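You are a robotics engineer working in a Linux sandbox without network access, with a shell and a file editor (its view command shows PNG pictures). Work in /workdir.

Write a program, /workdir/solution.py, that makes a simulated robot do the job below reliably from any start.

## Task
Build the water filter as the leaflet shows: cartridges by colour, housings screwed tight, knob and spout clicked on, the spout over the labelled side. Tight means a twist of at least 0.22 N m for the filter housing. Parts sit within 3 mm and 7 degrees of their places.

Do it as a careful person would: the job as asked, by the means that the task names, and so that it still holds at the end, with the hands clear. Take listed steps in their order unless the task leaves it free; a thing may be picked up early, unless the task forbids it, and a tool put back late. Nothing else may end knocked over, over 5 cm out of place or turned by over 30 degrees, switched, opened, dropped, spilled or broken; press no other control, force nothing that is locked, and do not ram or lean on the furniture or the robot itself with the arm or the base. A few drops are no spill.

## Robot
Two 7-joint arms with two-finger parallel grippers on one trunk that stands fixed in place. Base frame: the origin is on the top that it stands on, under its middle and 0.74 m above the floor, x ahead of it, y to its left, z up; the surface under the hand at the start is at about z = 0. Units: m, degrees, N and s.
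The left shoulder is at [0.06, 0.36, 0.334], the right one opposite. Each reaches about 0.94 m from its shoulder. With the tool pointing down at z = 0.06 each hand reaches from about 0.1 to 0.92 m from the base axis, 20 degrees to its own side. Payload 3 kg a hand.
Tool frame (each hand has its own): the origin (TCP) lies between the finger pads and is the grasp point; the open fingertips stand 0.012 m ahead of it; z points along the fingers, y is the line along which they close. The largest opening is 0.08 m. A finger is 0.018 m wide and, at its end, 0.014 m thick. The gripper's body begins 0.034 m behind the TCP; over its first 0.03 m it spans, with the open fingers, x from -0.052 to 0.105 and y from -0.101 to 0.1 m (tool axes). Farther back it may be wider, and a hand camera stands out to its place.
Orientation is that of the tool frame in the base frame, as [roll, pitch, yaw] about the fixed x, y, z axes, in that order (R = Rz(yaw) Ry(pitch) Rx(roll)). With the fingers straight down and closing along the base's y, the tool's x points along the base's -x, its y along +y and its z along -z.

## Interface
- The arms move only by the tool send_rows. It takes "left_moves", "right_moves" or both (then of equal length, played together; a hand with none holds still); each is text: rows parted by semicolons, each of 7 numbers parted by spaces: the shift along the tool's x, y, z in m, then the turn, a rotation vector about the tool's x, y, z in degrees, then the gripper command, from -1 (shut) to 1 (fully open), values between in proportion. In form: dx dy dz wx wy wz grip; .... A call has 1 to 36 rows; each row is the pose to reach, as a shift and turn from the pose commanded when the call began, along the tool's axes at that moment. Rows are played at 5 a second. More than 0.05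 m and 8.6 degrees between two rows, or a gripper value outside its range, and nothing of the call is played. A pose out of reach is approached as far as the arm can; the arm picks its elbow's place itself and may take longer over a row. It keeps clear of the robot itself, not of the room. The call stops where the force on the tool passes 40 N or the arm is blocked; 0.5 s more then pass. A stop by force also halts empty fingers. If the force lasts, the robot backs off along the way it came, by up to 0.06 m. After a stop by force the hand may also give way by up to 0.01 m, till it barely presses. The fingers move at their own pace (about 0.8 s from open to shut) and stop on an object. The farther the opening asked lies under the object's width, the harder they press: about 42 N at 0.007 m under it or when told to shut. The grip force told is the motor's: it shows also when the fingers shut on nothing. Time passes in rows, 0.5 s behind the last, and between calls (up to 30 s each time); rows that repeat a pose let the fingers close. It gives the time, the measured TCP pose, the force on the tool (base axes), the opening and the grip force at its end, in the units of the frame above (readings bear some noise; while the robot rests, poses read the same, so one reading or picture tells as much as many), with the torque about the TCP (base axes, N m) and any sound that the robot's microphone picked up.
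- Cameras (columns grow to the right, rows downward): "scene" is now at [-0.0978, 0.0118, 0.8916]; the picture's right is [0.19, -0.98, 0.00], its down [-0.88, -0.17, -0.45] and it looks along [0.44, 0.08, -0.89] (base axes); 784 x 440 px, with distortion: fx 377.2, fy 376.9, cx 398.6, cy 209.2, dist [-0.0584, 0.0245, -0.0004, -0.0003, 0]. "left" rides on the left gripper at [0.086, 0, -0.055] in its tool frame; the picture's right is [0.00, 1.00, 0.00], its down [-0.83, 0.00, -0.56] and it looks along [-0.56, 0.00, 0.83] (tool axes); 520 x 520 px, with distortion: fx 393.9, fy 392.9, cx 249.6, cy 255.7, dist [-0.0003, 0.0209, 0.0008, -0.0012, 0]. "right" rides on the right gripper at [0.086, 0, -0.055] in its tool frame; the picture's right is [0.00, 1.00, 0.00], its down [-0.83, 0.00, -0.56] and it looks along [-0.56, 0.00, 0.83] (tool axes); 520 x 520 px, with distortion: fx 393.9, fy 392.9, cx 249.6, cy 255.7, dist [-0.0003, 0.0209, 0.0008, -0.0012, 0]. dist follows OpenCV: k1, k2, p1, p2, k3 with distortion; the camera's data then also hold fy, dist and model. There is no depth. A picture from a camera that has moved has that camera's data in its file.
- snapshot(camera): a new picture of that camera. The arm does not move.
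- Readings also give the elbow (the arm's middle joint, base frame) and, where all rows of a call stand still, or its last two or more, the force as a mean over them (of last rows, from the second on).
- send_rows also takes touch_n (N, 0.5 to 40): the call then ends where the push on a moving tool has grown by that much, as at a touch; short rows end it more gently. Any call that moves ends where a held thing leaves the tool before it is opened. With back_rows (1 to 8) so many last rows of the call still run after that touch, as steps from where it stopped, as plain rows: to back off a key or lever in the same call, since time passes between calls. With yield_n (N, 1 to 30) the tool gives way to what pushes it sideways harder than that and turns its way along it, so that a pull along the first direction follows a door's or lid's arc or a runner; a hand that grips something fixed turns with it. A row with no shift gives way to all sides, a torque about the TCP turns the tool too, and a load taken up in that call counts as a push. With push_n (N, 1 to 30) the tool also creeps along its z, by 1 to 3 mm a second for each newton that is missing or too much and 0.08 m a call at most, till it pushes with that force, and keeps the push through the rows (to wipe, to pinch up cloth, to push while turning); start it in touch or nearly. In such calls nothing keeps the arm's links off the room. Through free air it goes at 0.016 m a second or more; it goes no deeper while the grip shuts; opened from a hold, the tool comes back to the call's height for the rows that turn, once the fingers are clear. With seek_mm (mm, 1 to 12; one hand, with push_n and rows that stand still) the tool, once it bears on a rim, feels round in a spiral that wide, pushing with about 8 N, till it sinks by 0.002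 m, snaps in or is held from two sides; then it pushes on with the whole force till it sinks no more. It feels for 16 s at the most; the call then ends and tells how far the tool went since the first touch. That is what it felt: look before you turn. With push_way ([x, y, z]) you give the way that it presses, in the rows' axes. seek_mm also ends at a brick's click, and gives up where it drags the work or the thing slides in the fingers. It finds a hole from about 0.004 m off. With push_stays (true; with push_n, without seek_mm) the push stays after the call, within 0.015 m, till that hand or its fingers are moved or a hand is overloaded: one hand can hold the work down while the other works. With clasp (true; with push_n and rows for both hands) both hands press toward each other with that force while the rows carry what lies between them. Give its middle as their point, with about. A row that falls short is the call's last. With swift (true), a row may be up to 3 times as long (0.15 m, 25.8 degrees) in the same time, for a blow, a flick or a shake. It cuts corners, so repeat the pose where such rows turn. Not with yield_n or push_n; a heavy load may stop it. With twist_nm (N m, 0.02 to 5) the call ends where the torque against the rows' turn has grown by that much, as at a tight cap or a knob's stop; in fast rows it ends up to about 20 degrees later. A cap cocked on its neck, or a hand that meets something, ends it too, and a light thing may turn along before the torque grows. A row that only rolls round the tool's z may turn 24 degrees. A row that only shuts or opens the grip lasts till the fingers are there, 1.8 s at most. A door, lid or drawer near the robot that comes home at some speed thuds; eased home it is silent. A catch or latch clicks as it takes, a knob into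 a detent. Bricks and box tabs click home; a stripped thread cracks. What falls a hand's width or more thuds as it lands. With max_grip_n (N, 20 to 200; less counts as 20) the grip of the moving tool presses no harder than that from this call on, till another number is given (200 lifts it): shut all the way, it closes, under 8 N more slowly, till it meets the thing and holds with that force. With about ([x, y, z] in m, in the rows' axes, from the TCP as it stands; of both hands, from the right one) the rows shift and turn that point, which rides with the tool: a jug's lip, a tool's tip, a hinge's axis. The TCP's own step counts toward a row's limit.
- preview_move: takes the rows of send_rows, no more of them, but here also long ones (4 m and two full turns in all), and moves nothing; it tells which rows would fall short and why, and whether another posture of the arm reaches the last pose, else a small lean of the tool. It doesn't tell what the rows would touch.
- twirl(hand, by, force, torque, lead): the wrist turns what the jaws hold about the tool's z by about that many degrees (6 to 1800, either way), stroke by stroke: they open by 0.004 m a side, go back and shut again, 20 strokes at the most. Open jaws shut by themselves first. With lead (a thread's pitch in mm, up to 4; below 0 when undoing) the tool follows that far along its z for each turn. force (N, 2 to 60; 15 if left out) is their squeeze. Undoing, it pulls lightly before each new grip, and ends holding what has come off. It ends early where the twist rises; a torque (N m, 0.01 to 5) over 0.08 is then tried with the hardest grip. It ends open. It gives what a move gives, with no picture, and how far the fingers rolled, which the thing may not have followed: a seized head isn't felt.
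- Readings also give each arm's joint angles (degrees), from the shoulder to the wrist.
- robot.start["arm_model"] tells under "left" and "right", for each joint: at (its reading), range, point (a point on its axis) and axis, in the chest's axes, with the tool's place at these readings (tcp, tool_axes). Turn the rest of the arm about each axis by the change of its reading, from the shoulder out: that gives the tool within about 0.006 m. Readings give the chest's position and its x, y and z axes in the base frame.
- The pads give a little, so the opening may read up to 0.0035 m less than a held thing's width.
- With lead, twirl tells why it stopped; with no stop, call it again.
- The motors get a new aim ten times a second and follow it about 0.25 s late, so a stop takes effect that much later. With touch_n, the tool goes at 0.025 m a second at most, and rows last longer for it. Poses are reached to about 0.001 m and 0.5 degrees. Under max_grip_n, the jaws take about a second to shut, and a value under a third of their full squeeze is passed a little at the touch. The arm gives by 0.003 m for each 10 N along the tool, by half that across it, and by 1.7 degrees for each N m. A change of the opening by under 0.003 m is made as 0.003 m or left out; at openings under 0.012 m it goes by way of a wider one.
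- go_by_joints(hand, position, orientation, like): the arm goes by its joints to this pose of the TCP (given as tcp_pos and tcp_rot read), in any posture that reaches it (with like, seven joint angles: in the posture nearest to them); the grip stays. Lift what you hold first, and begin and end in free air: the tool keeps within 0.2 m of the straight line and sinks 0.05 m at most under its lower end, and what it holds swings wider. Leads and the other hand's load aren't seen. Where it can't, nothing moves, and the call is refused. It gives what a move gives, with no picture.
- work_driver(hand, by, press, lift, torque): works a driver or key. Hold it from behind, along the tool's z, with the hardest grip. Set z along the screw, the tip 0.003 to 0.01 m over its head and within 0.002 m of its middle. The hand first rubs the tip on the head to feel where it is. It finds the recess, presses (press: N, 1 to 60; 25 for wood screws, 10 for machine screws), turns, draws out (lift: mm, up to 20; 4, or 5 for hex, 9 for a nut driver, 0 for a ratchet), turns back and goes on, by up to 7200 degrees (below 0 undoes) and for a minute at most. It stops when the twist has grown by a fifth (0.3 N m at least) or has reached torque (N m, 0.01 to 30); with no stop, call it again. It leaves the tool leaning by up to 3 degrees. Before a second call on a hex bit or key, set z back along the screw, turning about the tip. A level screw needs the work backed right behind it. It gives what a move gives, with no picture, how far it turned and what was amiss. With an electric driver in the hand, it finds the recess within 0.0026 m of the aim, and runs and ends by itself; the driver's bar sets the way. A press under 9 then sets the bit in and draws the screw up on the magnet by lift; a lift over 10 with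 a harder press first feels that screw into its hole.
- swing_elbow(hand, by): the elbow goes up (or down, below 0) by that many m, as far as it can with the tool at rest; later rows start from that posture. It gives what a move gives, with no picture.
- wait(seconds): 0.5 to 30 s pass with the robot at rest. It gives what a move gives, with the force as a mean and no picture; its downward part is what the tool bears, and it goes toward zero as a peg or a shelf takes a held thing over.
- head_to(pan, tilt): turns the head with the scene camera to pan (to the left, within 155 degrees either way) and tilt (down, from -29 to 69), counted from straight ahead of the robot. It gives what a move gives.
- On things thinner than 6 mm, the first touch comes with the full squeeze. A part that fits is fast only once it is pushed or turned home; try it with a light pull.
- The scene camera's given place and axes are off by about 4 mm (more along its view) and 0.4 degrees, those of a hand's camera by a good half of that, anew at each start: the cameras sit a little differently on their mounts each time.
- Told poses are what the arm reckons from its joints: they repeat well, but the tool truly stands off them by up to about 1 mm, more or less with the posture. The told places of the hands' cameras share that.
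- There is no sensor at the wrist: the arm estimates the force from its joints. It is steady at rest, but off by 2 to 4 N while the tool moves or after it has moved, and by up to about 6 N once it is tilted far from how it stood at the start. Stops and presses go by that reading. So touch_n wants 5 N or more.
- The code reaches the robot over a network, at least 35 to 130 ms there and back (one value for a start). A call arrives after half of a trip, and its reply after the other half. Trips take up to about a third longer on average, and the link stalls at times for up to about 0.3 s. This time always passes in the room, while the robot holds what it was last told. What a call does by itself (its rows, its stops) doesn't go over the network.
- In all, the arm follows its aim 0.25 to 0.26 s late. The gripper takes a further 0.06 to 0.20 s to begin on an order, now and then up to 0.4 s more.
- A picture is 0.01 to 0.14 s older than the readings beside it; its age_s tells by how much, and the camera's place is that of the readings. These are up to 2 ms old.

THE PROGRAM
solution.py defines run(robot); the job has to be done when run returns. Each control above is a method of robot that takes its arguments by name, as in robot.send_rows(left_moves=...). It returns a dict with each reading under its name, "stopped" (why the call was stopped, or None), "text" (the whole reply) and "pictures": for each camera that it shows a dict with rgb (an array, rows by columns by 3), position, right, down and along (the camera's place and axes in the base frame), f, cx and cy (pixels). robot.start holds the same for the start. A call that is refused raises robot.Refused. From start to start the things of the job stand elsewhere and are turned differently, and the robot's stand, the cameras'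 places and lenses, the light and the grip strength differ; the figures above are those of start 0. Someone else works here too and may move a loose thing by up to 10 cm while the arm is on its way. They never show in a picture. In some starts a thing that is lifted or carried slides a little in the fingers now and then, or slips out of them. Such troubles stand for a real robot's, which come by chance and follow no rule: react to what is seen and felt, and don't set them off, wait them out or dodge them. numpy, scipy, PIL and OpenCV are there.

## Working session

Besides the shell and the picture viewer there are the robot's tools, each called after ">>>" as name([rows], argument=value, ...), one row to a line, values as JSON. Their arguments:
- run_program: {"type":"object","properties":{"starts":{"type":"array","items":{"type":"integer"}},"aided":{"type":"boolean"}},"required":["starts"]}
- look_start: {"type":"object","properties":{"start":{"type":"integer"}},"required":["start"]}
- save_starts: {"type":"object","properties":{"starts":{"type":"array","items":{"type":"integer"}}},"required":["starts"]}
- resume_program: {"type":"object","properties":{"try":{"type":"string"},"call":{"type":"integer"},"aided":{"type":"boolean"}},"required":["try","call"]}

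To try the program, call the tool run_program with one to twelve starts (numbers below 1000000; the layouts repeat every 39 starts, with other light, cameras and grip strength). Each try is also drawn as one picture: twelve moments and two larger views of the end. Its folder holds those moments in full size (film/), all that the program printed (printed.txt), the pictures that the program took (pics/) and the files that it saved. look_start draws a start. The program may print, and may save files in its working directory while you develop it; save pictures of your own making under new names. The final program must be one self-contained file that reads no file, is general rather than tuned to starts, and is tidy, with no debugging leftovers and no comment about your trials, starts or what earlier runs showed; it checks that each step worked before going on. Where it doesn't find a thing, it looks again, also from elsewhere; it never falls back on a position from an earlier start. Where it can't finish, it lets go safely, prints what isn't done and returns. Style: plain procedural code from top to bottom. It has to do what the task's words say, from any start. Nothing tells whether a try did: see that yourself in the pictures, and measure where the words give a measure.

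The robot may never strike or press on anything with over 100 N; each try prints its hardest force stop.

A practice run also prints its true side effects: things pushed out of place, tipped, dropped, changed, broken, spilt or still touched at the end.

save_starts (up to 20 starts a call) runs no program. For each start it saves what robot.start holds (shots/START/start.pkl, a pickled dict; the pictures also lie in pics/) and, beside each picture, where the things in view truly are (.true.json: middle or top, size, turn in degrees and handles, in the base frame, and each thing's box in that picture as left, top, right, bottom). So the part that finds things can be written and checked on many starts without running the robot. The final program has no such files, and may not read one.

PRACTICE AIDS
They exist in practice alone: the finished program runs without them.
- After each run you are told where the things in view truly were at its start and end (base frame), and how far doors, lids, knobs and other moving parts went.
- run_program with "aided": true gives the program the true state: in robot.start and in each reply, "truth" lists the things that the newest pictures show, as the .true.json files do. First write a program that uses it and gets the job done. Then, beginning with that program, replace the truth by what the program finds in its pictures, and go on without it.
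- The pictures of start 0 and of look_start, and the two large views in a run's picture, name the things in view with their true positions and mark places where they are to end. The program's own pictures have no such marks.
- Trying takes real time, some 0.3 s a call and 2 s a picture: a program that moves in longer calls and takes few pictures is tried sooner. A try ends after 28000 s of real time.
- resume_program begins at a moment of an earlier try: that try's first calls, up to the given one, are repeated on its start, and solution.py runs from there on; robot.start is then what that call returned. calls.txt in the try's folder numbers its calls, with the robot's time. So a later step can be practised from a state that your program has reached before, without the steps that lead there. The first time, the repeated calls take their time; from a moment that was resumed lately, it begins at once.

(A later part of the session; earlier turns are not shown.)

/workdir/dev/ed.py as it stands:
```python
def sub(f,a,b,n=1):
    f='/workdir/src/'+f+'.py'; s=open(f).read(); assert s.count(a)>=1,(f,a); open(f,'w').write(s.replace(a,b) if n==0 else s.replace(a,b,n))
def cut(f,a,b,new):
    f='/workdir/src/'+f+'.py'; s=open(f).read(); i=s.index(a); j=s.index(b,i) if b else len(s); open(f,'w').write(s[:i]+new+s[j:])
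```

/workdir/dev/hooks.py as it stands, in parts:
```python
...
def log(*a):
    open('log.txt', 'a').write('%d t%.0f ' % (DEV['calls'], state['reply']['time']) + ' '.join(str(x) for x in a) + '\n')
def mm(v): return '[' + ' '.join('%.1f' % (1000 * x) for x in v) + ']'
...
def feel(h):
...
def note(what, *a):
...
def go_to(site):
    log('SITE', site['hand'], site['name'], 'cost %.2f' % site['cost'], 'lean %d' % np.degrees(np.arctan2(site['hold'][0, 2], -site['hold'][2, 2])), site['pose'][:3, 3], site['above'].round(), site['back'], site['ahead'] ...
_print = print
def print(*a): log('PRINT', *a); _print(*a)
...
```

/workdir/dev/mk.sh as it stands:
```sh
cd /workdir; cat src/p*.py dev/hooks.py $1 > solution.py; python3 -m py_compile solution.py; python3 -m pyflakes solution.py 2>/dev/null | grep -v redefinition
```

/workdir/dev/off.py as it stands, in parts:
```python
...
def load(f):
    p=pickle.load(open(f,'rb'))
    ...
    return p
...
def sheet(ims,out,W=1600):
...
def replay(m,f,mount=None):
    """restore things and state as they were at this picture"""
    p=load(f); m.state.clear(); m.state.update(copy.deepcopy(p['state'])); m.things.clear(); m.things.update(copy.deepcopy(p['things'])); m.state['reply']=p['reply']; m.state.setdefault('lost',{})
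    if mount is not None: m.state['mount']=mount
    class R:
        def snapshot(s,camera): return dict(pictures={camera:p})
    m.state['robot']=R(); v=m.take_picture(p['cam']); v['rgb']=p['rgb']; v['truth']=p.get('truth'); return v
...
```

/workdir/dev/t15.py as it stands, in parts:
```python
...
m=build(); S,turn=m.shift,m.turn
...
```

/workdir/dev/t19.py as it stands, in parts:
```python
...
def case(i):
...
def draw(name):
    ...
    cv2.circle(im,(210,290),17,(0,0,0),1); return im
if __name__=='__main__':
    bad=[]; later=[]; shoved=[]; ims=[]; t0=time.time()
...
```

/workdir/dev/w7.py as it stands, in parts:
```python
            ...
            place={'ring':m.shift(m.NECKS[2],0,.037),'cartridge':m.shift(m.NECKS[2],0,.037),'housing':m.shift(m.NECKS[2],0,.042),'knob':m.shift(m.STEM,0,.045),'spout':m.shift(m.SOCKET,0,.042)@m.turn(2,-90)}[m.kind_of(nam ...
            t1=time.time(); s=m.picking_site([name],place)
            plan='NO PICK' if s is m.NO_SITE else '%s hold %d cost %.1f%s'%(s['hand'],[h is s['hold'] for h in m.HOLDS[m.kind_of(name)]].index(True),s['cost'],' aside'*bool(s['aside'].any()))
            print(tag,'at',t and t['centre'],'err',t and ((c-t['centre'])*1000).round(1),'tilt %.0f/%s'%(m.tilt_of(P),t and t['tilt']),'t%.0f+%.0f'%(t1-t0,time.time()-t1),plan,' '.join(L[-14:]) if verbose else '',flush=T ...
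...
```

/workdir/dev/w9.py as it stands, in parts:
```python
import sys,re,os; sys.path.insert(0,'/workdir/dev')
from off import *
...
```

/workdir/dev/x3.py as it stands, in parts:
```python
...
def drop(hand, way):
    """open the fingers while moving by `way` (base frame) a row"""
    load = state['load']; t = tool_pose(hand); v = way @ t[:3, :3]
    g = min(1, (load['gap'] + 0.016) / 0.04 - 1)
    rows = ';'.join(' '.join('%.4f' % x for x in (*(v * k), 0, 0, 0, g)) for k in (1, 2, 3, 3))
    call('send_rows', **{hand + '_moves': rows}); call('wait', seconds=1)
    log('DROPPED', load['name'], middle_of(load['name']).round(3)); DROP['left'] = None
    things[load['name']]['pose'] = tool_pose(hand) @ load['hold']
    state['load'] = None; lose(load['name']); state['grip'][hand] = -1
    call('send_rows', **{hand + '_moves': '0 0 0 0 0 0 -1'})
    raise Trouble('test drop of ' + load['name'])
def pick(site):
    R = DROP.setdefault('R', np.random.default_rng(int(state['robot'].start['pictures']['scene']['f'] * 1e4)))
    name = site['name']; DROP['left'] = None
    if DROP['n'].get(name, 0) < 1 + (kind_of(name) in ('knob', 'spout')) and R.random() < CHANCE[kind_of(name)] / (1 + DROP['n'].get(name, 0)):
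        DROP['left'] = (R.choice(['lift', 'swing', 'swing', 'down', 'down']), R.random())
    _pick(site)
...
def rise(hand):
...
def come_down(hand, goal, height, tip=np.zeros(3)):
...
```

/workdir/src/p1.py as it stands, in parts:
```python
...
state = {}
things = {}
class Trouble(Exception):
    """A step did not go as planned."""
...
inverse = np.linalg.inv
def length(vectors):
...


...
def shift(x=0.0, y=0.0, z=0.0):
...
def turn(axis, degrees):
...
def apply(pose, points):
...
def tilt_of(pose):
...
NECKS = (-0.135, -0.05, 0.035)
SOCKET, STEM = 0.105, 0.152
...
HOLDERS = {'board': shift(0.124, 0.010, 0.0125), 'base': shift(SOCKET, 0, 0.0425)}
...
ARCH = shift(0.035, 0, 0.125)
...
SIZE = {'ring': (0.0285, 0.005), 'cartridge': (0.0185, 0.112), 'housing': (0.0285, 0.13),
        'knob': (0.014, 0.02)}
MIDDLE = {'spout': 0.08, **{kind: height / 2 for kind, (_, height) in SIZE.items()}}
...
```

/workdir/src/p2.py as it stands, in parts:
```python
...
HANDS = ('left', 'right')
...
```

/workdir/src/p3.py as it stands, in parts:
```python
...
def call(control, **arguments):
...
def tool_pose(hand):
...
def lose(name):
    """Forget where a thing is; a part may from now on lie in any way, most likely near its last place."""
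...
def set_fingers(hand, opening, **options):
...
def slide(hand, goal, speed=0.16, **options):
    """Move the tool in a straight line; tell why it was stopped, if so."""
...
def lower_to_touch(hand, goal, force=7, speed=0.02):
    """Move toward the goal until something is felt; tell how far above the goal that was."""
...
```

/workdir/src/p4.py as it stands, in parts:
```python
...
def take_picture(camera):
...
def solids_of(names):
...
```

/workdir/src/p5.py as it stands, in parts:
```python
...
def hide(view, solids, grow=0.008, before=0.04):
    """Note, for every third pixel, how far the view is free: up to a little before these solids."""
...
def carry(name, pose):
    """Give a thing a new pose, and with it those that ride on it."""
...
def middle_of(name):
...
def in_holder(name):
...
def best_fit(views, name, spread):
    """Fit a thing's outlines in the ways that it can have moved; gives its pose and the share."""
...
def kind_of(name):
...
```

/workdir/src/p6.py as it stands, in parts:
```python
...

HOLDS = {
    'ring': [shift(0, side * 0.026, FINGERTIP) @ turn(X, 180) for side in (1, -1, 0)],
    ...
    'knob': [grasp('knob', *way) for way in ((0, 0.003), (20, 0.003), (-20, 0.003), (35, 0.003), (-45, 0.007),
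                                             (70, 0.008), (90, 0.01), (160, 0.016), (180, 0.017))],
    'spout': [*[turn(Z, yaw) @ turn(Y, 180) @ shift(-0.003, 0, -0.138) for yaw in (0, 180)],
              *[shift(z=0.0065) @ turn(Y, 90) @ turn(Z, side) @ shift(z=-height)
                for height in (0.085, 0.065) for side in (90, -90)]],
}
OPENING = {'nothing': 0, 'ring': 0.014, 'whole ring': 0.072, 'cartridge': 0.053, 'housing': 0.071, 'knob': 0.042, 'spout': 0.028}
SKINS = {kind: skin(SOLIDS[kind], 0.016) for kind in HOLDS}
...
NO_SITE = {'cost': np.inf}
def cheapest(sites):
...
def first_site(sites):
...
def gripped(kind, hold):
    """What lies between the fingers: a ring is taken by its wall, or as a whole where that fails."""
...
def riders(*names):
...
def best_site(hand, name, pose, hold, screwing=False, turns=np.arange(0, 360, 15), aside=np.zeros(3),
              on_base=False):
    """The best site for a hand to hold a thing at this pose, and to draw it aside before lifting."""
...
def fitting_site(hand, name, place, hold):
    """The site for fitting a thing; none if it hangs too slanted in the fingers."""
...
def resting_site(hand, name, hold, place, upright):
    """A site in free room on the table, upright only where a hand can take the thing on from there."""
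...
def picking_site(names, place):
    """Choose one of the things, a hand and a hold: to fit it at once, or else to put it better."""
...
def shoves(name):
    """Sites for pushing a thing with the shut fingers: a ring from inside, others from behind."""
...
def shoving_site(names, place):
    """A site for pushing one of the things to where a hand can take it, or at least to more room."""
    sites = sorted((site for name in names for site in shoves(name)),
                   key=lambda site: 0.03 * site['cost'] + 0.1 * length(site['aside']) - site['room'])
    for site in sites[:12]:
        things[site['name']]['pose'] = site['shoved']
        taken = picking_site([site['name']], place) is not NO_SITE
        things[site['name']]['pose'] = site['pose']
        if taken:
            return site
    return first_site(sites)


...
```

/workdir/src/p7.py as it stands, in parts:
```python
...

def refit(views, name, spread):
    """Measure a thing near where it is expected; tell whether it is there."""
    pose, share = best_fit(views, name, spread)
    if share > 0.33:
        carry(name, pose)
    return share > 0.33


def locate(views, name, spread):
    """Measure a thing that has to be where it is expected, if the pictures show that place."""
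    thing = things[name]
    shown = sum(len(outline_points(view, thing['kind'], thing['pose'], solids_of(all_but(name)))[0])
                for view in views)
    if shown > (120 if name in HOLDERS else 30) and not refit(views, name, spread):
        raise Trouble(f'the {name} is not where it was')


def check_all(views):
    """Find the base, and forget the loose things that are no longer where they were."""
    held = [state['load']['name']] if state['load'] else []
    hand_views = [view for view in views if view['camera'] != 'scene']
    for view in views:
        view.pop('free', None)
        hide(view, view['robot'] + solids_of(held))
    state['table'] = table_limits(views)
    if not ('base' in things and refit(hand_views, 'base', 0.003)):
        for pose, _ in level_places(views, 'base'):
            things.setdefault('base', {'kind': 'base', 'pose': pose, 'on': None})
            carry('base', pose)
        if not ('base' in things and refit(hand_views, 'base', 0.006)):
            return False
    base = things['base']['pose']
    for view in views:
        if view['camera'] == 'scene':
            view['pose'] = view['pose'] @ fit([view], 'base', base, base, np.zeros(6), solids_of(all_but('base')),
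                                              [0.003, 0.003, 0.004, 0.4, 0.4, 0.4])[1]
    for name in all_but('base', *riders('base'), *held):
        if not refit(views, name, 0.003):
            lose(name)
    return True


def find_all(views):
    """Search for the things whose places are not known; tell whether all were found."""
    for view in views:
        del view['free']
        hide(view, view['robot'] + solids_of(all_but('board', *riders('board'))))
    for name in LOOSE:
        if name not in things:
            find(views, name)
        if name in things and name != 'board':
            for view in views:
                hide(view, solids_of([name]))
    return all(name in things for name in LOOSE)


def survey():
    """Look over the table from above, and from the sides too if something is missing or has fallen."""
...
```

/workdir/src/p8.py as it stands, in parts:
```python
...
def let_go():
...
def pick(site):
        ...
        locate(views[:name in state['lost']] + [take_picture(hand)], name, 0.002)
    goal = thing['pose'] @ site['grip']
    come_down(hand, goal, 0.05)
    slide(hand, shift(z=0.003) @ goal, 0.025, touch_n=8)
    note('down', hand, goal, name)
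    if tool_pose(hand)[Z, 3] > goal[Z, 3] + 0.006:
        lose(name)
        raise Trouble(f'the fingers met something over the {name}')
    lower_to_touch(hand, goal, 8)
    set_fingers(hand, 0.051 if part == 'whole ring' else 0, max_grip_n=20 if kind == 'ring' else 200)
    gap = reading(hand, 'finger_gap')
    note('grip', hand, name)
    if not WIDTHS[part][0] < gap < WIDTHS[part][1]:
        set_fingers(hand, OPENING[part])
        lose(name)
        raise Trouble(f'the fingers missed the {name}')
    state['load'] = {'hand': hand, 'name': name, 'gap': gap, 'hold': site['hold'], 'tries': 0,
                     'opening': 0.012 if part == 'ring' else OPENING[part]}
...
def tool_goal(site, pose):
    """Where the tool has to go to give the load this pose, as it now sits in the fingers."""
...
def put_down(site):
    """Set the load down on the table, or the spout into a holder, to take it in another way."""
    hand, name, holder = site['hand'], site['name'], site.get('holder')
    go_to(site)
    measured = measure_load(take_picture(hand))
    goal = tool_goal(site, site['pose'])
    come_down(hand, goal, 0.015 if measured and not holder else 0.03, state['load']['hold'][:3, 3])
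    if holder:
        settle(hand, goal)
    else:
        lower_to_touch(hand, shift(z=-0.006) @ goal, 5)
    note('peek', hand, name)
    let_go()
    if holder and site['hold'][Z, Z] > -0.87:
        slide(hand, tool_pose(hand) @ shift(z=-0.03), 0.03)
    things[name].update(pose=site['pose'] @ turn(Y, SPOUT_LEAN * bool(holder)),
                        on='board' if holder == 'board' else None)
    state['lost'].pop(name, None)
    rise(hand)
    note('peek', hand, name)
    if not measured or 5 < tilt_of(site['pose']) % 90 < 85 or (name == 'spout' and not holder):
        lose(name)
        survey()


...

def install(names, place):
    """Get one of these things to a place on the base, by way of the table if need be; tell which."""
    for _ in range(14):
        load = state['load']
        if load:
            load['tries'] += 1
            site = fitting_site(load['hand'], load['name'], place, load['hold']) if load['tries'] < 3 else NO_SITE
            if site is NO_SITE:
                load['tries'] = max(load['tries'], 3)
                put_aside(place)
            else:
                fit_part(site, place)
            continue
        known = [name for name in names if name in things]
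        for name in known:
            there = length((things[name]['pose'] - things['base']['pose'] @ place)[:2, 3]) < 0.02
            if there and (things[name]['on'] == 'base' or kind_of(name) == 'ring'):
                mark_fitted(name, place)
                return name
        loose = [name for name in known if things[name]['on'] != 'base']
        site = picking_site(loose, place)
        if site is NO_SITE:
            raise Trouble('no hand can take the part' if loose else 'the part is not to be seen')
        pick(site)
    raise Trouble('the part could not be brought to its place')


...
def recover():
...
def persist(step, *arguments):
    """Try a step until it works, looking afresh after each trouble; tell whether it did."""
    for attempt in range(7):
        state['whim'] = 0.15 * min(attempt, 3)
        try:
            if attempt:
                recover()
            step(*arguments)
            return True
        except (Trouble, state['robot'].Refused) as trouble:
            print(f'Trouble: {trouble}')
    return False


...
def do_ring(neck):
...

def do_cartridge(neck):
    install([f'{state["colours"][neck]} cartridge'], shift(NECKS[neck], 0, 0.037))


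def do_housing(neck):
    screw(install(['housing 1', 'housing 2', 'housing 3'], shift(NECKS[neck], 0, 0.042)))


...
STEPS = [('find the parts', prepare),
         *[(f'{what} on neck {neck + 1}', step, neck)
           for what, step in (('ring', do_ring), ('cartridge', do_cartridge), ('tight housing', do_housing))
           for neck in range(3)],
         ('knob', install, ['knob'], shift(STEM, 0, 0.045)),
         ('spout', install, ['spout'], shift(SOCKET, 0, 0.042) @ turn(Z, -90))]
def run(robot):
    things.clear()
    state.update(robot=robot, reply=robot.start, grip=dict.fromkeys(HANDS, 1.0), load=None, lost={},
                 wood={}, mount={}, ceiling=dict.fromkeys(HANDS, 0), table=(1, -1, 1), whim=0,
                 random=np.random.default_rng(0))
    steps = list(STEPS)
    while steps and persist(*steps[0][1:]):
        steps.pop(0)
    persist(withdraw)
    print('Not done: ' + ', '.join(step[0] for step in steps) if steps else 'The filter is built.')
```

```bash
cd /workdir; cat > /tmp/e.py <<'E'
import sys; sys.path.insert(0,'/workdir/dev')
from ed import *
cut('p6',"    'spout': [*[turn(Z, yaw) @ turn(Y, 180)","}\nOPENING","""    'spout': [*[turn(Z, yaw) @ turn(Y, 180) @ shift(-0.003, 0, -0.138) for yaw in (0, 180)],
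              *[turn(Z, yaw) @ shift(z=0.0065) @ turn(Y, 90) @ turn(Z, side) @ inverse(frame)
                for yaw in (0, 180) for frame in ALONG_SPOUT for side in (90, -90)]],
""")
sub('p6',"HOLDS = {","""ALONG_SPOUT = [*shift(z=np.array([0.085, 0.065, 0.11])), *ARCH @ turn(Y, np.arange(0, 181, 30)) @ shift(-0.035)]
HOLDS = {""")
sub('p6',"""                                             (70, 0.008), (90, 0.01), (160, 0.016), (180, 0.017))],""","""                                             (70, 0.008), (90, 0.01), (160, 0.016), (180, 0.017),
                                             (55, 0.005), (200, 0.017))],""")
s=open('/workdir/dev/t19.py').read()
s=s[:s.index("if __name__")]+'''def chain(name,place):
    out=''; names=[n for n in m.things if m.kind_of(n)==kind and m.things[n]['on']!='base'] if kind=='housing' else [name]
    for k in range(7):
        s=m.picking_site(names,place)
        if s is m.NO_SITE and kind=='cartridge':
            for c,x in zip(m.COLOURS,m.NECKS):
                n=c+' cartridge'
                if n!=name and m.things[n]['on']!='base' and m.picking_site([n],S(x,0,.037)) is not m.NO_SITE: m.things[n].update(pose=m.things['base']['pose']@S(x,0,.037),on='base'); out+='L'
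            s=m.picking_site(names,place)
        if s is m.NO_SITE:
            s=m.shoving_site(names,place) if kind!='spout' else s
            if s is m.NO_SITE: return False,out+'!'
            m.things[s['name']]['pose']=s['shoved']; out+='S'; continue
        n,h,hold=s['name'],s['hand'],s['hold']; out+=h[0]+str([x is hold for x in m.HOLDS[kind]].index(True))
        if m.fitting_site(h,n,place,hold) is not m.NO_SITE:
            if n==name: return True,out
            m.things[n].update(pose=m.things['base']['pose']@place,on='base'); names.remove(n); place=S(0.085)@place
            if place[0,3]>0.04: return True,out
            continue
        s=m.first_site(m.resting_site(h,n,hold,place,u) for u in (True,False))
        if s is m.NO_SITE: return False,out+'?'
        m.things[n]['pose']=s['pose']@turn(1,3*('holder' in s)); out+='>' if m.tilt_of(s['pose'])<1 else '_'
    return False,out
if __name__=='__main__':
    bad=[]; ims=[]; t0=time.time(); L=[]
    for i in (range(first,first+N) if N else map(int,sys.argv[3:])):
        name,place,near,g=case(i); im=draw(name); ok,out=chain(name,place)
        if not ok: bad.append(f'{i}:{out}'); cv2.putText(im,f'{i} {out}',(5,15),0,.5,(0,0,0)); ims.append(im)
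        elif len(out)>7 or 'S' in out: L.append(f'{i}:{out}')
    print(kind,len(bad),'of',N,' '.join(bad),'t',round(time.time()-t0),'| ok:',' '.join(L))
    if ims: sheet(ims[:16],f'/tmp/{kind}.png',1680)
'''
open('/workdir/dev/t19.py','w').write(s)
E
python3 /tmp/e.py; export OMP_NUM_THREADS=1 DARE=1; (python3 dev/t19.py spout 50; python3 dev/t19.py knob 100 ) > /tmp/a.txt 2>&1 & (python3 dev/t19.py ring 100; python3 dev/t19.py housing 100) >/tmp/b.txt 2>&1; wait; cat /tmp/a.txt /tmp/b.txt
```

```text
spout 7 of 50 1:! 4:! 23:! 31:! 37:! 40:! 48:! t 151 | ok: 10:r39_r3>l0 34:r39_r5>l0 43:r39_r5>l0
knob 4 of 100 21:! 44:! 55:! 84:! t 89 | ok: 4:Sl2 60:Sr0 90:Sr1
ring 2 of 100 10:! 32:! t 46 | ok: 
housing 5 of 100 10:! 11:r5>r1r9>r0SS! 83:! 84:r8>r0SSSSS 86:! t 451 | ok: 6:r8>r0r9>r0 8:r12_r5>r0 9:r5>r0l13_l5>l0 12:r9>r0r7>r0 14:r9>r0Sr9>r0 16:r9>r0r9>r0 19:r5>r0r7>r0 21:r5>r0r9>r0r5>r0 22:l13_l9>l0 23:l9>l0r0r4>r0 24:r9>r0l9>l0 25:r9>r0r6>r0 27:r9>r0l7>l0 29:r10_r9>r0 30:r7>r0l9>l0r4>r0 34:r5>r0r9>r0r9>l0 35:r7>r0l7>l0 36:r5>r0r15_r9>r0 37:l5>l0r9>r0l5>l0 38:r4>r0r6>l0 41:r9>l0r9>r1 42:r9>r0r9>r0r15_r5>r0 43:r9>r0r6>r0 46:r9>r0l9>l0 47:r7>r0l9>r0l9>r0 48:r5>r0l9>l0 49:r5>r0l9>l0 50:Sr5>r0 54:r5>r0r5>r0 57:r5>r0l7>l0l9>l0 58:r5>r0r4>r0 60:r9>r0r9>r0l9>l0 63:r9>r0l7>l0 64:r5>r0r5>r0 65:r9>r0r9>r0Sl5>l0 66:r12_r5>r0 74:r7>r0l8>l0 76:r9>r0r13_r9>r0 79:r4>r0l9>r0 80:Sr10_r9>l0 81:r9>r0r9>r0l9>l0 87:r5>r0r5>r0 88:r9>r0l6>l0 89:r11_r9>r0 90:r9>r0r9>r0 92:r9>r0r5>r0 94:l9>r0r9>r0r9>r0 95:r7>r0l7>l0 97:r5>r0l5>l0
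```

```bash
cd /workdir; grep -n "daring\|def shov\|ALONG_SPOUT\|def arm_site\|def about_thing" src/*.py | cut -c1-150; wc -l src/*.py | tail -1; pgrep -af t19 | head
```

```text
src/p6.py:17:ALONG_SPOUT = [*shift(z=np.array([0.085, 0.065, 0.11])), *ARCH @ turn(Y, np.arange(0, 181, 30)) @ shift(-0.035)]
src/p6.py:27:                for yaw in (0, 180) for frame in ALONG_SPOUT for side in (90, -90)]],
src/p6.py:84:        ball_gap(balls[:, moving], BALL_RADIUS[moving], other, BALL_RADIUS) - 0.035 + 0.015 * state['daring'],
src/p6.py:85:        ball_gap(balls[:, outer], BALL_RADIUS[outer], balls[:, inner], BALL_RADIUS[inner]) - 0.015 + 0.02 * state['daring'],
src/p6.py:99:    for points, near, margin in ((FINGER_SKINS[kind], finger_solids, 0.002), (BODY_SKIN, solids, 0.009 - 0.004 * state['daring'])):
src/p6.py:119:def arm_site(hand, tools, room, solids, rises, enough, aside, screwing=False):
src/p6.py:165:def about_thing(site, name, pose, hold):
src/p6.py:277:def shoves(name):
src/p6.py:306:def shoving_site(names, place):
 1902 total
```

```bash
cd /workdir; cat > /tmp/e.py <<'E'
import sys; sys.path.insert(0,'/workdir/dev')
from ed import *
cut('p8','def pick(site):','    lower_to_touch(hand, goal, 8)','''def approach(site):
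    """Bring the fingers down to a thing, measuring it from above and from close by.

    Tells whether they got there; they do not if the thing lies otherwise than the site supposes.
    """
    hand, name = site['hand'], site['name']
    thing, shape, views = things[name], SKINS[kind_of(name)], []
    go_to(site)
    for spread in (0.005,) if in_holder(name) else (0.005, 0.002):
        views = views[:name in state['lost']] + [take_picture(hand)]
        if in_holder(name) and thing['on']:
            locate(views, thing['on'], 0.004)
        locate(views, name, spread)
        if length(apply(thing['pose'], shape) - apply(site['pose'], shape)).max() > 0.014 - 1.4 * spread:
            rise(hand)
            return False
        goal = thing['pose'] @ site['grip']
        come_down(hand, goal, 0.05)
    slide(hand, shift(z=0.003) @ goal, 0.025, touch_n=8)
    note('down', hand, goal, name)
    if tool_pose(hand)[Z, 3] > goal[Z, 3] + 0.006:
        lose(name)
        raise Trouble(f'the fingers met something over the {name}')
    lower_to_touch(hand, goal, 8)
    return True


def shove(site):
    """Push a thing along with the shut fingers, and look where it went."""
    hand, aside = site['hand'], site['aside']
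    set_fingers(hand, 0, max_grip_n=20)
    if approach(site):
        slide(hand, shift(*aside) @ tool_pose(hand), 0.025, touch_n=10)
        note('peek', hand, site['name'])
        slide(hand, shift(*-0.004 * aside / length(aside)) @ tool_pose(hand), 0.025)
        lose(site['name'])
        recover()


def pick(site):
    """Take a thing and lift it."""
    hand, name = site['hand'], site['name']
    thing, kind = things[name], kind_of(name)
    part = gripped(kind, site['hold'])
    set_fingers(hand, OPENING[part])
    if not approach(site):
        return
@@''')
sub('p8','@@    lower_to_touch(hand, goal, 8)\n','')
sub('p8',"    if not measured or 5 < tilt_of(site['pose']) % 90 < 85 or (name == 'spout' and not holder):","    if not measured or tilt_of(site['pose']) > 5:")
sub('p8',"""        site = picking_site(loose, place)
        if site is NO_SITE:
            raise Trouble('no hand can take the part' if loose else 'the part is not to be seen')
        pick(site)
""","""        take(loose, place)
""")
sub('p8','def install(names, place):','''def take(names, place):
    """Pick one of these things up: with the usual margins, with narrower ones, or after a shove."""
    for daring, plan, act in ((0, picking_site, pick), (1, picking_site, pick), (1, shoving_site, shove)):
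        state['daring'] = daring
        site = plan(names, place)
        if site is not NO_SITE:
            return act(site)
    raise Trouble('no hand can take the part' if names else 'the part is not to be seen')


def install(names, place):''')
sub('p8',"        state['whim'] = 0.15 * min(attempt, 3)\n","        state['whim'], state['daring'] = 0.15 * min(attempt, 3), int(attempt > 2)\n")
cut('p8','def do_cartridge(neck):','def do_housing(','''def do_cartridge():
    """Fit one more cartridge, after a new look at the bare rings if something has fallen."""
    necks = {f'{colour} cartridge': neck for neck, colour in enumerate(state['colours'])}
    places = {name: shift(NECKS[neck], 0, 0.037) for name, neck in necks.items() if name not in riders('base')}
    if state['shaken'] and (not state['load'] or state['load']['name'] not in places):
        for name in places:
            do_ring(necks[name])
        state['shaken'] = False
    if state['load']:
        install([state['load']['name']], places[state['load']['name']])
    elif places:
        name = next((name for name in places if name in things and picking_site([name], places[name]) is not NO_SITE),
                    next(iter(places)))
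        install([name], places[name])


''')
cut('p8',"         *[(f'{what} on neck","         ('knob', install","""         *[(f'ring {neck + 1}', do_ring, neck) for neck in range(3)],
         *[(f'cartridge {count + 1}', do_cartridge) for count in range(3)],
         *[(f'tight housing {neck + 1}', do_housing, neck) for neck in range(3)],
""")
sub('p8',"table=(1, -1, 1), whim=0,","table=(1, -1, 1), whim=0, daring=0, shaken=False,")
sub('p3',"""            state['load'] = None
            lose(load['name'])""","""            state.update(load=None, shaken=True)
            lose(load['name'])""")
sub('p7','''def refit(views, name, spread):
    """Measure a thing near where it is expected; tell whether it is there."""
    pose, share = best_fit(views, name, spread)
    if share > 0.33:
        carry(name, pose)
    return share > 0.33
''','''def refit(views, name, spread, least=0.33):
    """Measure a thing near where it is expected; tell whether it is there."""
    pose, share = best_fit(views, name, spread)
    if share > least:
        carry(name, pose)
    return share > least
''')
sub('p7',"""        raise Trouble(f'the {name} is not where it was')""","""        if name not in HOLDERS:
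            lose(name)
        raise Trouble(f'the {name} is not where it was')""")
sub('p7',"        if not refit(views, name, 0.003):\n            lose","        if not refit(views, name, 0.003, 0.45 if kind_of(name) in SIZE else 0.33):\n            lose")
sub('p6',"    sites = sorted((site for name in names for site in shoves(name)),","    low = [name for name in names if kind_of(name) in SIZE and middle_of(name)[Z] < 0.05]\n    sites = sorted((site for name in low for site in shoves(name)),")
s=open('/workdir/dev/hooks.py').read()
s=s.replace("'lean %d' % np.degrees(np.arctan2(site['hold'][0, 2], -site['hold'][2, 2]))","('lean %d' % np.degrees(np.arctan2(site['hold'][0, 2], -site['hold'][2, 2])) if site['hold'] is not None else 'SHOVE'), 'aside' + mm(site['aside']) if site['aside'].any() else '', 'daring' * state['daring']")
open('/workdir/dev/hooks.py','w').write(s)
s=open('/workdir/dev/off.py').read().replace("m.state.setdefault('lost',{})","m.state.setdefault('lost',{}); m.state.setdefault('daring',0)"); open('/workdir/dev/off.py','w').write(s)
s=open('/workdir/dev/x3.py').read().replace("state['load'] = None; lose(load['name']);","state.update(load=None, shaken=True); lose(load['name']);"); open('/workdir/dev/x3.py','w').write(s)
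s=open('/workdir/dev/w7.py').read().replace("s=m.picking_site([name],place)\n","s=m.picking_site([name],place); m.state['daring']=1; s=m.picking_site([name],place) if s is m.NO_SITE else s; s=m.shoving_site([name],place) if s is m.NO_SITE else s\n").replace("if s is m.NO_SITE else '%s hold","if s is m.NO_SITE else 'SHOVE %s'%s['aside'] if s['hold'] is None else '%s hold"); open('/workdir/dev/w7.py','w').write(s)
E
python3 /tmp/e.py; sh dev/mk.sh dev/x3.py; export OMP_NUM_THREADS=1; unset DARE; (python3 dev/t15.py 0 $(seq 0 38) > /tmp/a.txt 2>&1 &  python3 dev/w7.py '027_start*' > /tmp/b.txt 2>&1; wait) & sleep 570; cat /tmp/a.txt | cut -c1-170
```

```text
0: r(0.4) r(0.3) r(0.3) | r-25(0.3) l25(0.2) r(0.2) | r90>r(0.3)*r300 r-60>r(0.3)*r285 l90>l(0.3)*l300 | l20(0.2) l(0.3) legs 46 47 t 17
1: l(0.3) l(0.4) r(0.4) | l25(0.2) l(0.6) l25(0.2) | r-60>r(0.2)*r285 r-45>r(0.3)*r285 r-90_r-60>r(0.3)*r315 | l20(0.2) r(0.6) legs 43 43 t 16
2: r(1.5) l(0.6) l(0.4) | r25(0.4) l25(0.4) l(0.3) | r25(0.4)*r90T r90>l(0.6)*l300 r75>l(0.3)*l315 | l(0.3) l(0.4) legs 44 44 t 13
3: r(0.4) r(0.3) r(0.3) | r(0.2) l25(0.2) l(0.2) | r90>r(0.3)*r300 r-45>r(0.3)*r285 r90>r(0.2)*r285 | l(0.3) l(0.4) legs 40 42 t 15
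4: l(0.4) l(0.3) l(0.3) | r-25(0.2) r-25(0.3) r(0.2) | r90>r(0.8)*l315 r90>r(0.3)*l300 l-90_l-60>l(0.3)*l285 | l(0.2) l(0.3) legs 47 47 t 19
5: r(0.4) r(0.3) l(0.3) | r-25(0.2) l(0.3) l(0.3) | r90>r(0.3)*r285 l90_l90>l(0.3)*l300 r135_r90>r(0.5)*l285 | l(0.3) l(0.3) legs 49 52 t 17
6: l(0.3) l(0.3) l(0.3) | r(0.2) l25(0.2) r(0.3) | r-60>l(0.3)*l300 l90>l(0.2)*l300 r90>r(0.3)*r300 | l20(0.3) l(0.5) legs 42 42 t 15
7: r(0.4) r(0.3) r(0.3) | r25(0.3) r(0.3) r(0.3) | r90>r(0.3)*r300 r90>r(0.3)*r285 r90>r(0.3)*r285 | l(0.3) l(0.3) legs 43 47 t 17
8: l(0.3) l(0.3) l(0.4) | r(0.2) l(0.3) r25(0.2) | l90>l(0.3)*l300 r90>r(0.3)*l315 r90>r(0.3)*r300 | l(0.3) l(0.4) legs 42 42 t 15
9: l(0.3) l(0.3) r(0.3) | l(0.2) l(0.3) r(0.3) | r-60>r(0.2)*r285 l90>r(0.3)*l300 r-60>r(0.3)*r285 | r(0.5) r(0.4) legs 44 47 t 18
10: l(0.3) l(0.3) r(0.3) | l(0.2) l(0.2) r(0.2) | l90>r(0.3)*r300 r90>r(0.3)*r285 r90>r(0.3)*r300 | l(0.4) l(0.4) legs 39 44 t 14
11: l(0.4) l(0.3) l(0.3) | r-25(0.3) l(0.3) r(0.2) | r-60>r25(0.3)*l300 r90>r(0.3)*l285 l90>l(0.3)*l285 | r(0.3) l(0.4) legs 45 45 t 11
12: l(0.3) l(0.3) r(0.3) | r(0.2) l(0.3) r(0.2) | r90>r(0.3)*r285 l90>l(0.2)*l285 r90>r(0.3)*r300 | l20(0.3) l(0.3) legs 44 47 t 13
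13: r(0.4) r(0.3) l(0.3) | r(0.2) l25(0.2) l(0.2) | r90>r(0.3)*r300 l90>r(0.2)*r285 l-90_l90>l(0.3)*l300 | l(0.3) l(0.3) legs 48 48 t 19
14: r(0.4) r(0.3) r(0.3) | r-25(0.2) l25(0.2) r-25(0.2) | r90>r(0.3)*r105 r-60>r(0.3)*r300 r90>r(0.3)*r285 | r(0.3) l(0.3) legs 46 48 t 15
15: r(0.4) l(0.4) l(0.3) | l25(0.2) l25(0.2) l(0.3) | r-60>r(0.4)*r315 r-60>r(0.3)*r315 r-60>r(0.2)*r300 | l(0.3) l(0.3) legs 37 37 t 15
16: r(0.3) r(0.3) r(0.3) | r(0.2) l25(0.2) r(0.2) | r90>r(0.3)*r300 r90>r(0.3)*r285 r-45>r(0.2)*r285 | l(0.3) l(0.3) legs 40 42 t 11
17: l(0.3) l(0.3) r(0.3) | l25(0.2) r(0.3) r(0.3) | r-60>r(0.4)*l285 r90>r(0.3)*r300 l90>r(0.3)*r285 | r(0.5) r(0.3) legs 49 49 t 13
18: l(0.3) l(0.3) l(0.3) | l(0.2) l25(0.2) r(0.2) | r-60>r(0.3)*r300 l90>l(0.3)*l285 l120_l-60>l(0.3)*l300 | r(0.3) l(0.4) legs 43 43 t 12
19: r(0.4) r(0.3) r(0.3) | l25(0.5) l(0.7) l(0.3) | r-60>r(0.3)*r315 l90>l(0.7)*r300 r90>r(0.2)*r285 | l(0.3) l(0.3) legs 44 47 t 14
20: r(0.4) r(0.3) r(0.3) | r(0.3) l(0.3) l(0.2) | r-60>r(0.3)*r315 r90>r(0.3)*r285 r-60A>r(0.3)*r285 | l(0.3) l(0.3) legs 40 40 t 11
21: r(0.3) r(0.3) r(0.3) | l25(0.2) r(0.3) r(0.2) | r90>r(0.3)*r300 r-60>r(0.3)*r285 l-60>l(0.3)*l285 | l(0.3) l(0.3) legs 41 41 t 12
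22: l(0.3) l(0.3) r(0.3) | r(0.3) l(0.3) r(0.2) | r75>r(0.3)*r315 l90>l(0.3)*l300 r-90_r90>r(0.3)*r300 | r(0.4) r(0.4) legs 45 46 t 11
23: l(0.3) l(0.3) l(0.3) | r(0.2) l(0.2) r(0.2) | r(0.2)*r300 r-60>r(0.2)*r285 r90>r(0.2)*r285 | l-20(1.0) r(0.4) legs 37 42 t 11
24: r(0.4) r(0.3) r(0.3) | l(0.6) l(0.3) r(0.2) | l(0.7)*r315 r90>r(0.3)*r300 l75>l(0.3)*l300 | l(0.3) l(0.3) legs 42 42 t 8
25: l(0.3) l(0.3) r(0.3) | r(0.2) l25(0.2) r(0.2) | r-60>r(0.3)*r300 l90>l(0.2)*l285 r135_r90>r(0.3)*r285 | l(0.3) l(0.3) legs 42 42 t 12
26: r(0.4) r(0.3) l(0.3) | l25(0.2) l25(0.2) r-25(0.2) | r90>r(0.3)*r315 r120_r90>r(0.3)*r300 l-105_r-60>r(0.2)*r285 | l(0.3) l(0.3) legs 47 51 t 15
27: l(0.4) l(0.3) l(0.3) | r-25(0.3) l(0.2) r(0.2) | r90>r(0.3)*r315 l90>l(0.2)*l300 r-45>r(0.2)*r285 | l(0.3) l(0.3) legs 40 40 t 12
28: l(0.4) l(0.3) l(0.4) | r(0.3) l(0.3) r(0.3) | l(0.3)*r300 r90>l(0.3)*l315 r90>r(0.3)*r300 | l20(0.2) l(0.5) legs 41 42 t 12
29: r(0.4) r(0.4) l(0.3) | r(0.3) l25(0.2) r(0.3) | r90>r(0.3)*r285 r90>r(0.5)*r330 l90>r(0.3)*r300 | l20(0.3) l(0.3) legs 48 54 t 12
30: l(0.4) l(0.3) l(0.3) | l25(0.2) l(0.3) r(0.2) | r90>r(0.3)*r315 r90>r(0.3)*r300 l90>l(0.2)*l285 | l(0.3) l(0.3) legs 36 40 t 11
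31: l(0.3) l(0.3) l(0.3) | r(0.3) l25(0.2) r(0.2) | r90>r(0.3)*l285 r-45>r(0.2)*r300 r-60>r(0.2)*r270 | r(0.3) r(0.4) legs 41 44 t 12
32: l(0.4) l(0.3) l(0.3) | l(0.2) l(0.2) r(0.2) | r-60>r(0.3)*r300 r90>r(0.3)*r285 r135_r-60>r(0.2)*r285 | l(0.3) l(0.3) legs 36 37 t 17
33: l(0.4) l(0.3) l(0.3) | l25(0.2) l(0.3) r(0.3) | r90>r(0.3)*r300 r-60>l(0.3)*l315 l90>r(0.3)*r285 | l(0.2) l(0.3) legs 39 39 t 17
34: l(0.4) l(0.3) l(0.3) | r(0.2) l(0.2) r(0.2) | r90>r(0.3)*r285 r-60>r(0.3)*r285 r-60>r(0.3)*r300 | l(0.3) l(0.3) legs 37 37 t 14
35: l(0.3) l(0.3) r(0.3) | r(0.2) r(0.2) r(0.2) | r90>r(0.3)*r285 l90>l(0.4)*r285 r90>r(0.2)*r300 | r(0.4) r(0.4) legs 43 43 t 13
36: l(0.4) l(0.4) l(0.4) | r25(0.3) l(0.5) r(0.5) | l(0.5)*l315 r-60>r(0.3)*r315 r-60>r(0.4)*l315 | r(0.3) r(0.4) legs 45 48 t 14
37: r(0.3) r(0.3) r(0.3) | r(0.2) l(0.3) r(0.2) | l25(0.3)*r285 l-60>l(0.3)*l300 r90>r(0.3)*r300 | l(0.3) l(0.3) legs 42 47 t 9
38: l(0.4) l(0.3) l(0.3) | l(0.2) r(0.2) l(0.2) | r(0.3)*r285 r-45>r(0.3)*l285 r90A>r(0.5)*l285 | l(0.3) l(0.3) legs 40 40 t 8
```

```bash
sleep 420; cat /tmp/b.txt | cut -c1-170; pgrep -af w7.py
```

```text
027_start67 165 ring 3 at [0.479, 0.124, 0.023] err [-0.8  1.5 -0.5] tilt 0/0 t8+1 left hold 1 cost 1.3 
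027_start67 275 blue cartridge at [0.414, 0.237, 0.019] err [1.3 0.2 1.2] tilt 90/90 t27+1 left hold 7 cost 0.5 
027_start67 311 blue cartridge at [0.32, -0.029, 0.056] err [-0.4 -0.6  0. ] tilt 0/180 t18+0 right hold 0 cost 1.2 
027_start67 385 housing 1 at [0.406, -0.36, 0.028] err [0.3 0.5 0.5] tilt 90/90 t34+2 right hold 7 cost 0.4 
027_start67 506 knob at [0.428, 0.281, 0.01] err [0.2 1.7 0. ] tilt 0/0 t12+2 right hold 0 cost 1.2 
027_start68 62 ring 1 at [0.122, 0.163, 0.051] err [-2.2 -0.2 -1.8] tilt 24/25 t9+0 right hold 2 cost 4.0 
027_start68 139 ring 3 at [0.186, 0.033, 0.048] err [-1.7 -0.1 -1.7] tilt 24/20 t8+0 right hold 0 cost 1.1 
027_start68 172 ring 3 at [0.187, 0.001, 0.053] err [-1.2 -0.8 -1.5] tilt 32/33 t8+1 left hold 0 cost 1.6 
027_start68 241 beige cartridge at [0.125, 0.162, 0.093] err [-1.1 -0.6 -0.6] tilt 0/0 t20+0 right hold 0 cost 0.8 
027_start68 297 black cartridge NOT FOUND {'name': 'carbon cartridge', 'centre': [-0.093, 1.127, 0.019], 'size': [0.037, 0.037, 0.112], 'yaw': -59.0, 'tilt': 90, 'foot_to
027_start68 312 black cartridge NOT FOUND {'name': 'carbon cartridge', 'centre': [-0.106, 1.147, 0.018], 'size': [0.037, 0.037, 0.112], 'yaw': 121.0, 'tilt': 89, 'foot_to
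027_start69 93 ring 2 at [0.476, 0.136, 0.023] err [-2.8 -0.1 -0.5] tilt 0/0 t9+1 left hold 1 cost 1.3 
027_start69 165 ring 3 at [0.483, 0.122, 0.023] err [-2.6 -0.8 -0.5] tilt 0/180 t8+1 left hold 0 cost 1.4 
027_start69 222 beige cartridge at [0.319, 0.387, 0.019] err [-1.3 -0.2 -0.5] tilt 90/90 t33+1 right hold 9 cost 1.5 
027_start69 325 black cartridge at [0.162, 0.32, 0.018] err [-1.  -0.4  0.5] tilt 90/90 t12+1 NO PICK 
027_start70 64 ring 1 at [0.362, -0.075, 0.003] err [ 0.3 -0.5 -2.1] tilt 2/180 t10+1 NO PICK 
027_start70 125 ring 3 at [0.248, -0.032, 0.04] err [ 1.2  0.7 -2.8] tilt 4/0 t8+0 NO PICK 
027_start71 64 ring 1 at [0.312, 0.105, 0.053] err [-2.3 -0.5 -0.8] tilt 30/31 t6+1 left hold 1 cost 1.3 
027_start71 198 black cartridge at [0.516, 0.368, 0.056] err [-3.7 -1.2  0. ] tilt 0/0 t16+0 left hold 0 cost 0.7 
027_start72 64 ring 1 at [0.464, 0.037, 0.013] err [-2.4  1.6  4.6] tilt 23/24 t6+0 right hold 0 cost 1.1 
027_start72 148 ring 2 at [0.202, 0.044, 0.04] err [-1.1 -0.2  0.8] tilt 5/0 t8+0 right hold 2 cost 3.2 
027_start72 183 ring 3 at [0.358, 0.073, 0.003] err [0.2 0.1 1.8] tilt 1/180 t7+0 right hold 0 cost 1.2 
027_start72 268 black cartridge at [0.321, -0.049, 0.019] err [-2.9  0.3 -0.5] tilt 90/90 t25+1 left hold 8 cost 0.5 
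027_start72 344 blue cartridge at [0.353, 0.373, 0.019] err [ 0.6 -0.6 -0.5] tilt 90/90 t21+1 left hold 6 cost 0.6 
027_start72 379 blue cartridge at [0.286, -0.046, 0.019] err [-2.1  0.4 -0.5] tilt 90/90 t27+3 left hold 7 cost 0.9 
027_start73 64 ring 1 at [0.489, 0.048, 0.023] err [ 0.8 -0.2 -0.5] tilt 0/0 t10+1 left hold 0 cost 1.4 
027_start73 152 ring 2 at [0.243, 0.015, 0.049] err [235.4 120.  -26.5] tilt 0/20 t7+0 left hold 2 cost 2.9 
027_start73 264 ring 3 at [0.395, 0.013, 0.003] err [ 0.3 -0.1 -0.5] tilt 0/180 t8+0 right hold 0 cost 1.1 
027_start74 42 spout at [0.511, -0.201, 0.095] err [-0.1 -0.7 -1.8] tilt 3/3 t24+0 right hold 0 cost 0.6 
027_start74 113 ring 3 at [0.43, -0.033, 0.003] err [-0.6 -2.2 -2.1] tilt 1/180 t12+1 left hold 1 cost 1.4 
027_start74 144 ring 1 at [0.496, -0.103, 0.023] err [-0.7 -1.9  0.9] tilt 3/0 t9+1 left hold 0 cost 1.5 
027_start74 309 blue cartridge at [0.397, 0.276, 0.019] err [-0.6 -1.3 -0.5] tilt 90/90 t20+1 left hold 7 cost 0.6 
027_start74 497 housing 2 at [0.361, 0.275, 0.028] err [-0.2 -0.7 -1.2] tilt 90/90 t22+1 right hold 7 cost 0.7 
027_start74 577 knob at [0.394, -0.089, 0.01] err [-1.5 -2.1  0. ] tilt 0/0 t6+12 SHOVE [0.    0.187 0.   ] 
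027_start75 120 ring 3 at [0.246, 0.0, 0.003] err [-1.6  1.1 -0.5] tilt 0/0 t6+0 right hold 0 cost 1.1 
027_start75 207 black cartridge at [0.311, 0.626, 0.019] err [-0.3  0.4 -0.5] tilt 90/90 t16+0 left hold 10 cost 0.6 
027_start76 65 ring 1 at [0.319, 0.126, 0.003] err [-0.7 -1.3 -0.5] tilt 0/180 t5+1 left hold 0 cost 1.2 
027_start76 311 housing 3 at [0.234, -0.276, 0.065] err [0.1 0.5 0. ] tilt 0/0 t27+0 left hold 0 cost 0.9 
027_start76 424 housing 2 at [0.621, -0.599, -0.675] err [-385.6  709.6  736.8] tilt 130/180 t39+1 NO PICK 
027_start77 66 ring 1 at [0.219, 0.068, 0.048] err [-1.6 -0.3 -0.8] tilt 13/16 t11+0 left hold 2 cost 3.2 
027_start79 69 ring 1 at [0.19, 0.049, 0.04] err [-0.2 -0.7 -0.5] tilt 2/0 t11+0 right hold 2 cost 3.5 
peak MB 436
```

```bash
cd /workdir; grep -E "^152 " runs/027_start73/log.txt | grep -E "ring" | cut -c1-200
```

```text
152 t280 fit ring 3 | 0.64 err[-2.9 -2.1 -0.5] yaw -0.2/-86.0 tilt 0.0/0
152 t280 find ring 2 0.65
152 t280 fit ring 2 | 0.73 err[-2.7 -2.1 -0.5] yaw 0.0/-86.0 tilt 0.0/0 | 0.79 err[-2.9 -1.8 0.7] yaw 0.3/-86.0 tilt 1.3/0
152 t280 fit ring 2 | 0.73 err[-2.7 -2.1 -0.5] yaw 0.0/-86.0 tilt 0.0/0
152 t280 find ring 2 1.00
152 t280 find ring 2 1.00
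152 t280 find ring 2 1.00
152 t280 fit ring 2 | 0.64 err[-1.3 0.3 -0.4] yaw 71.1/-75.0 tilt 21.8/20 | 0.67 err[-1.1 0.5 0.3] yaw 71.5/-75.0 tilt 19.6/20
152 t280 fit ring 2 | 0.64 err[-1.3 0.3 -0.4] yaw 71.1/-75.0 tilt 21.8/20
152 t280 fit ring 2 | 0.59 err[-1.4 0.1 -0.8] yaw 73.3/-75.0 tilt 25.0/20 | 0.68 err[-1.8 0.1 -1.0] yaw 73.9/-75.0 tilt 23.0/20
152 t280 fit ring 2 | 0.68 err[-1.8 0.1 -1.0] yaw 73.9/-75.0 tilt 23.0/20
152 t280 fit ring 2 | 0.67 err[-1.7 0.1 -0.7] yaw 57.7/-75.0 tilt 28.9/20 | 0.73 err[-1.7 0.0 -1.4] yaw 57.7/-75.0 tilt 27.1/20
152 t280 fit ring 2 | 0.67 err[-1.7 0.1 -0.7] yaw 57.7/-75.0 tilt 28.9/20
152 t280 survey [] [('ring 2', [0.478, 0.135, 0.02], 0)]
```

```bash
cd /workdir; cat > /tmp/e.py <<'E'
import sys; sys.path.insert(0,'/workdir/dev')
from ed import *
sub('p7',"""        if name in things and name != 'board':
            for view in views:
                hide(view, solids_of([name]))
""","""        if name in things:
            for view in views:
                hide(view, solids_of(riders(name) if name == 'board' else [name]))
""")
sub('p8',"0.051 if part == 'whole ring'","0.045 if part == 'whole ring'")
E
python3 /tmp/e.py; cat > dev/x4.py <<'E'

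# ---- probe: whole ring, shoves, turned knob, dropped spout
exec(open('/workdir/dev/x3.py').read()) if False else None
R4 = {}
def seed(): return R4.setdefault('R', np.random.default_rng(int(state['robot'].start['pictures']['scene']['f'] * 1e4)))
def once(key):
    if key in R4: return False
    R4[key] = 1; return True
def t_whole():
    if once('whole'):
        pick(cheapest(best_site(h, n, things[n]['pose'], HOLDS['ring'][2]) for h in HANDS for n in ('ring 1', 'ring 2', 'ring 3')))
        log('WHOLE', feel('left'), feel('right'))
    do_ring(0)
def t_shove(name, key):
    if once(key):
        state['daring'] = 1; sites = list(shoves(name)); sites = [s for s in sites if 0.05 < length(s['aside']) < 0.14] or sites
        if sites:
            s = sites[seed().integers(len(sites))]; want = (s['shoved'] @ shift(z=MIDDLE[kind_of(name)]))[:3, 3]
            shove(s); log('SHOVED', name, 'aside', mm(s['aside']), 'axis', s['pose'][:3, 2], 'miss', mm(middle_of(name) - want), 'axis now', things[name]['pose'][:3, 2])
def t_topple():
    name = 'beige cartridge'
    if once('topple'):
        pick(cheapest(best_site(h, name, things[name]['pose'], HOLDS['cartridge'][0]) for h in HANDS)); h = state['load']['hand']
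        s = resting_site(h, name, state['load']['hold'], None, True); go_to(s); g = tool_goal(s, s['pose']); come_down(h, g, 0.01)
        slide(h, tool_pose(h) @ turn(Y, -25)); let_go(); lose(name); rise(h); survey()
def t_knob():
    if once('knob'):
        pick(cheapest(best_site(h, 'knob', things['knob']['pose'], HOLDS['knob'][0]) for h in HANDS)); h = state['load']['hand']
        s = resting_site(h, 'knob', state['load']['hold'], None, True); go_to(s)
        slide(h, tool_pose(h) @ turn(Y, seed().choice([-1, 1]) * 60)); let_go(); call('wait', seconds=1); lose('knob'); survey()
    install(['knob'], shift(STEM, 0, 0.045))
def t_spout():
    if once('spout'):
        pick(picking_site(['spout'], STEPS[-1][-1] if False else shift(SOCKET, 0, 0.042) @ turn(Z, -90))); h = state['load']['hand']
        slide(h, shift(*seed().normal(0, 0.02, 2) - [0.04, 0], -0.02) @ tool_pose(h)); let_go(); call('wait', seconds=1); lose('spout'); survey()
    install(['spout'], shift(SOCKET, 0, 0.042) @ turn(Z, -90))
_persist = persist
def persist(*a):
    if not _persist(*a):
        log('GAVE UP'); 
        if state['load']: let_go()
    return True
STEPS[1:] = [('whole', t_whole), ('shove', t_shove, 'housing 3', 'a'), ('topple', t_topple), ('shove', t_shove, 'beige cartridge', 'b'), ('shove', t_shove, 'knob', 'c'), ('knob', t_knob), ('spout', t_spout)]
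E
sh dev/mk.sh dev/x4.py; OMP_NUM_THREADS=1 python3 dev/w7.py '027_start73' '152'
```

```text
027_start73 152 ring 2 at [0.243, 0.015, 0.049] err [-1.7  0.2 -0.6] tilt 23/20 t8+0 left hold 2 cost 2.8 
peak MB 380
```

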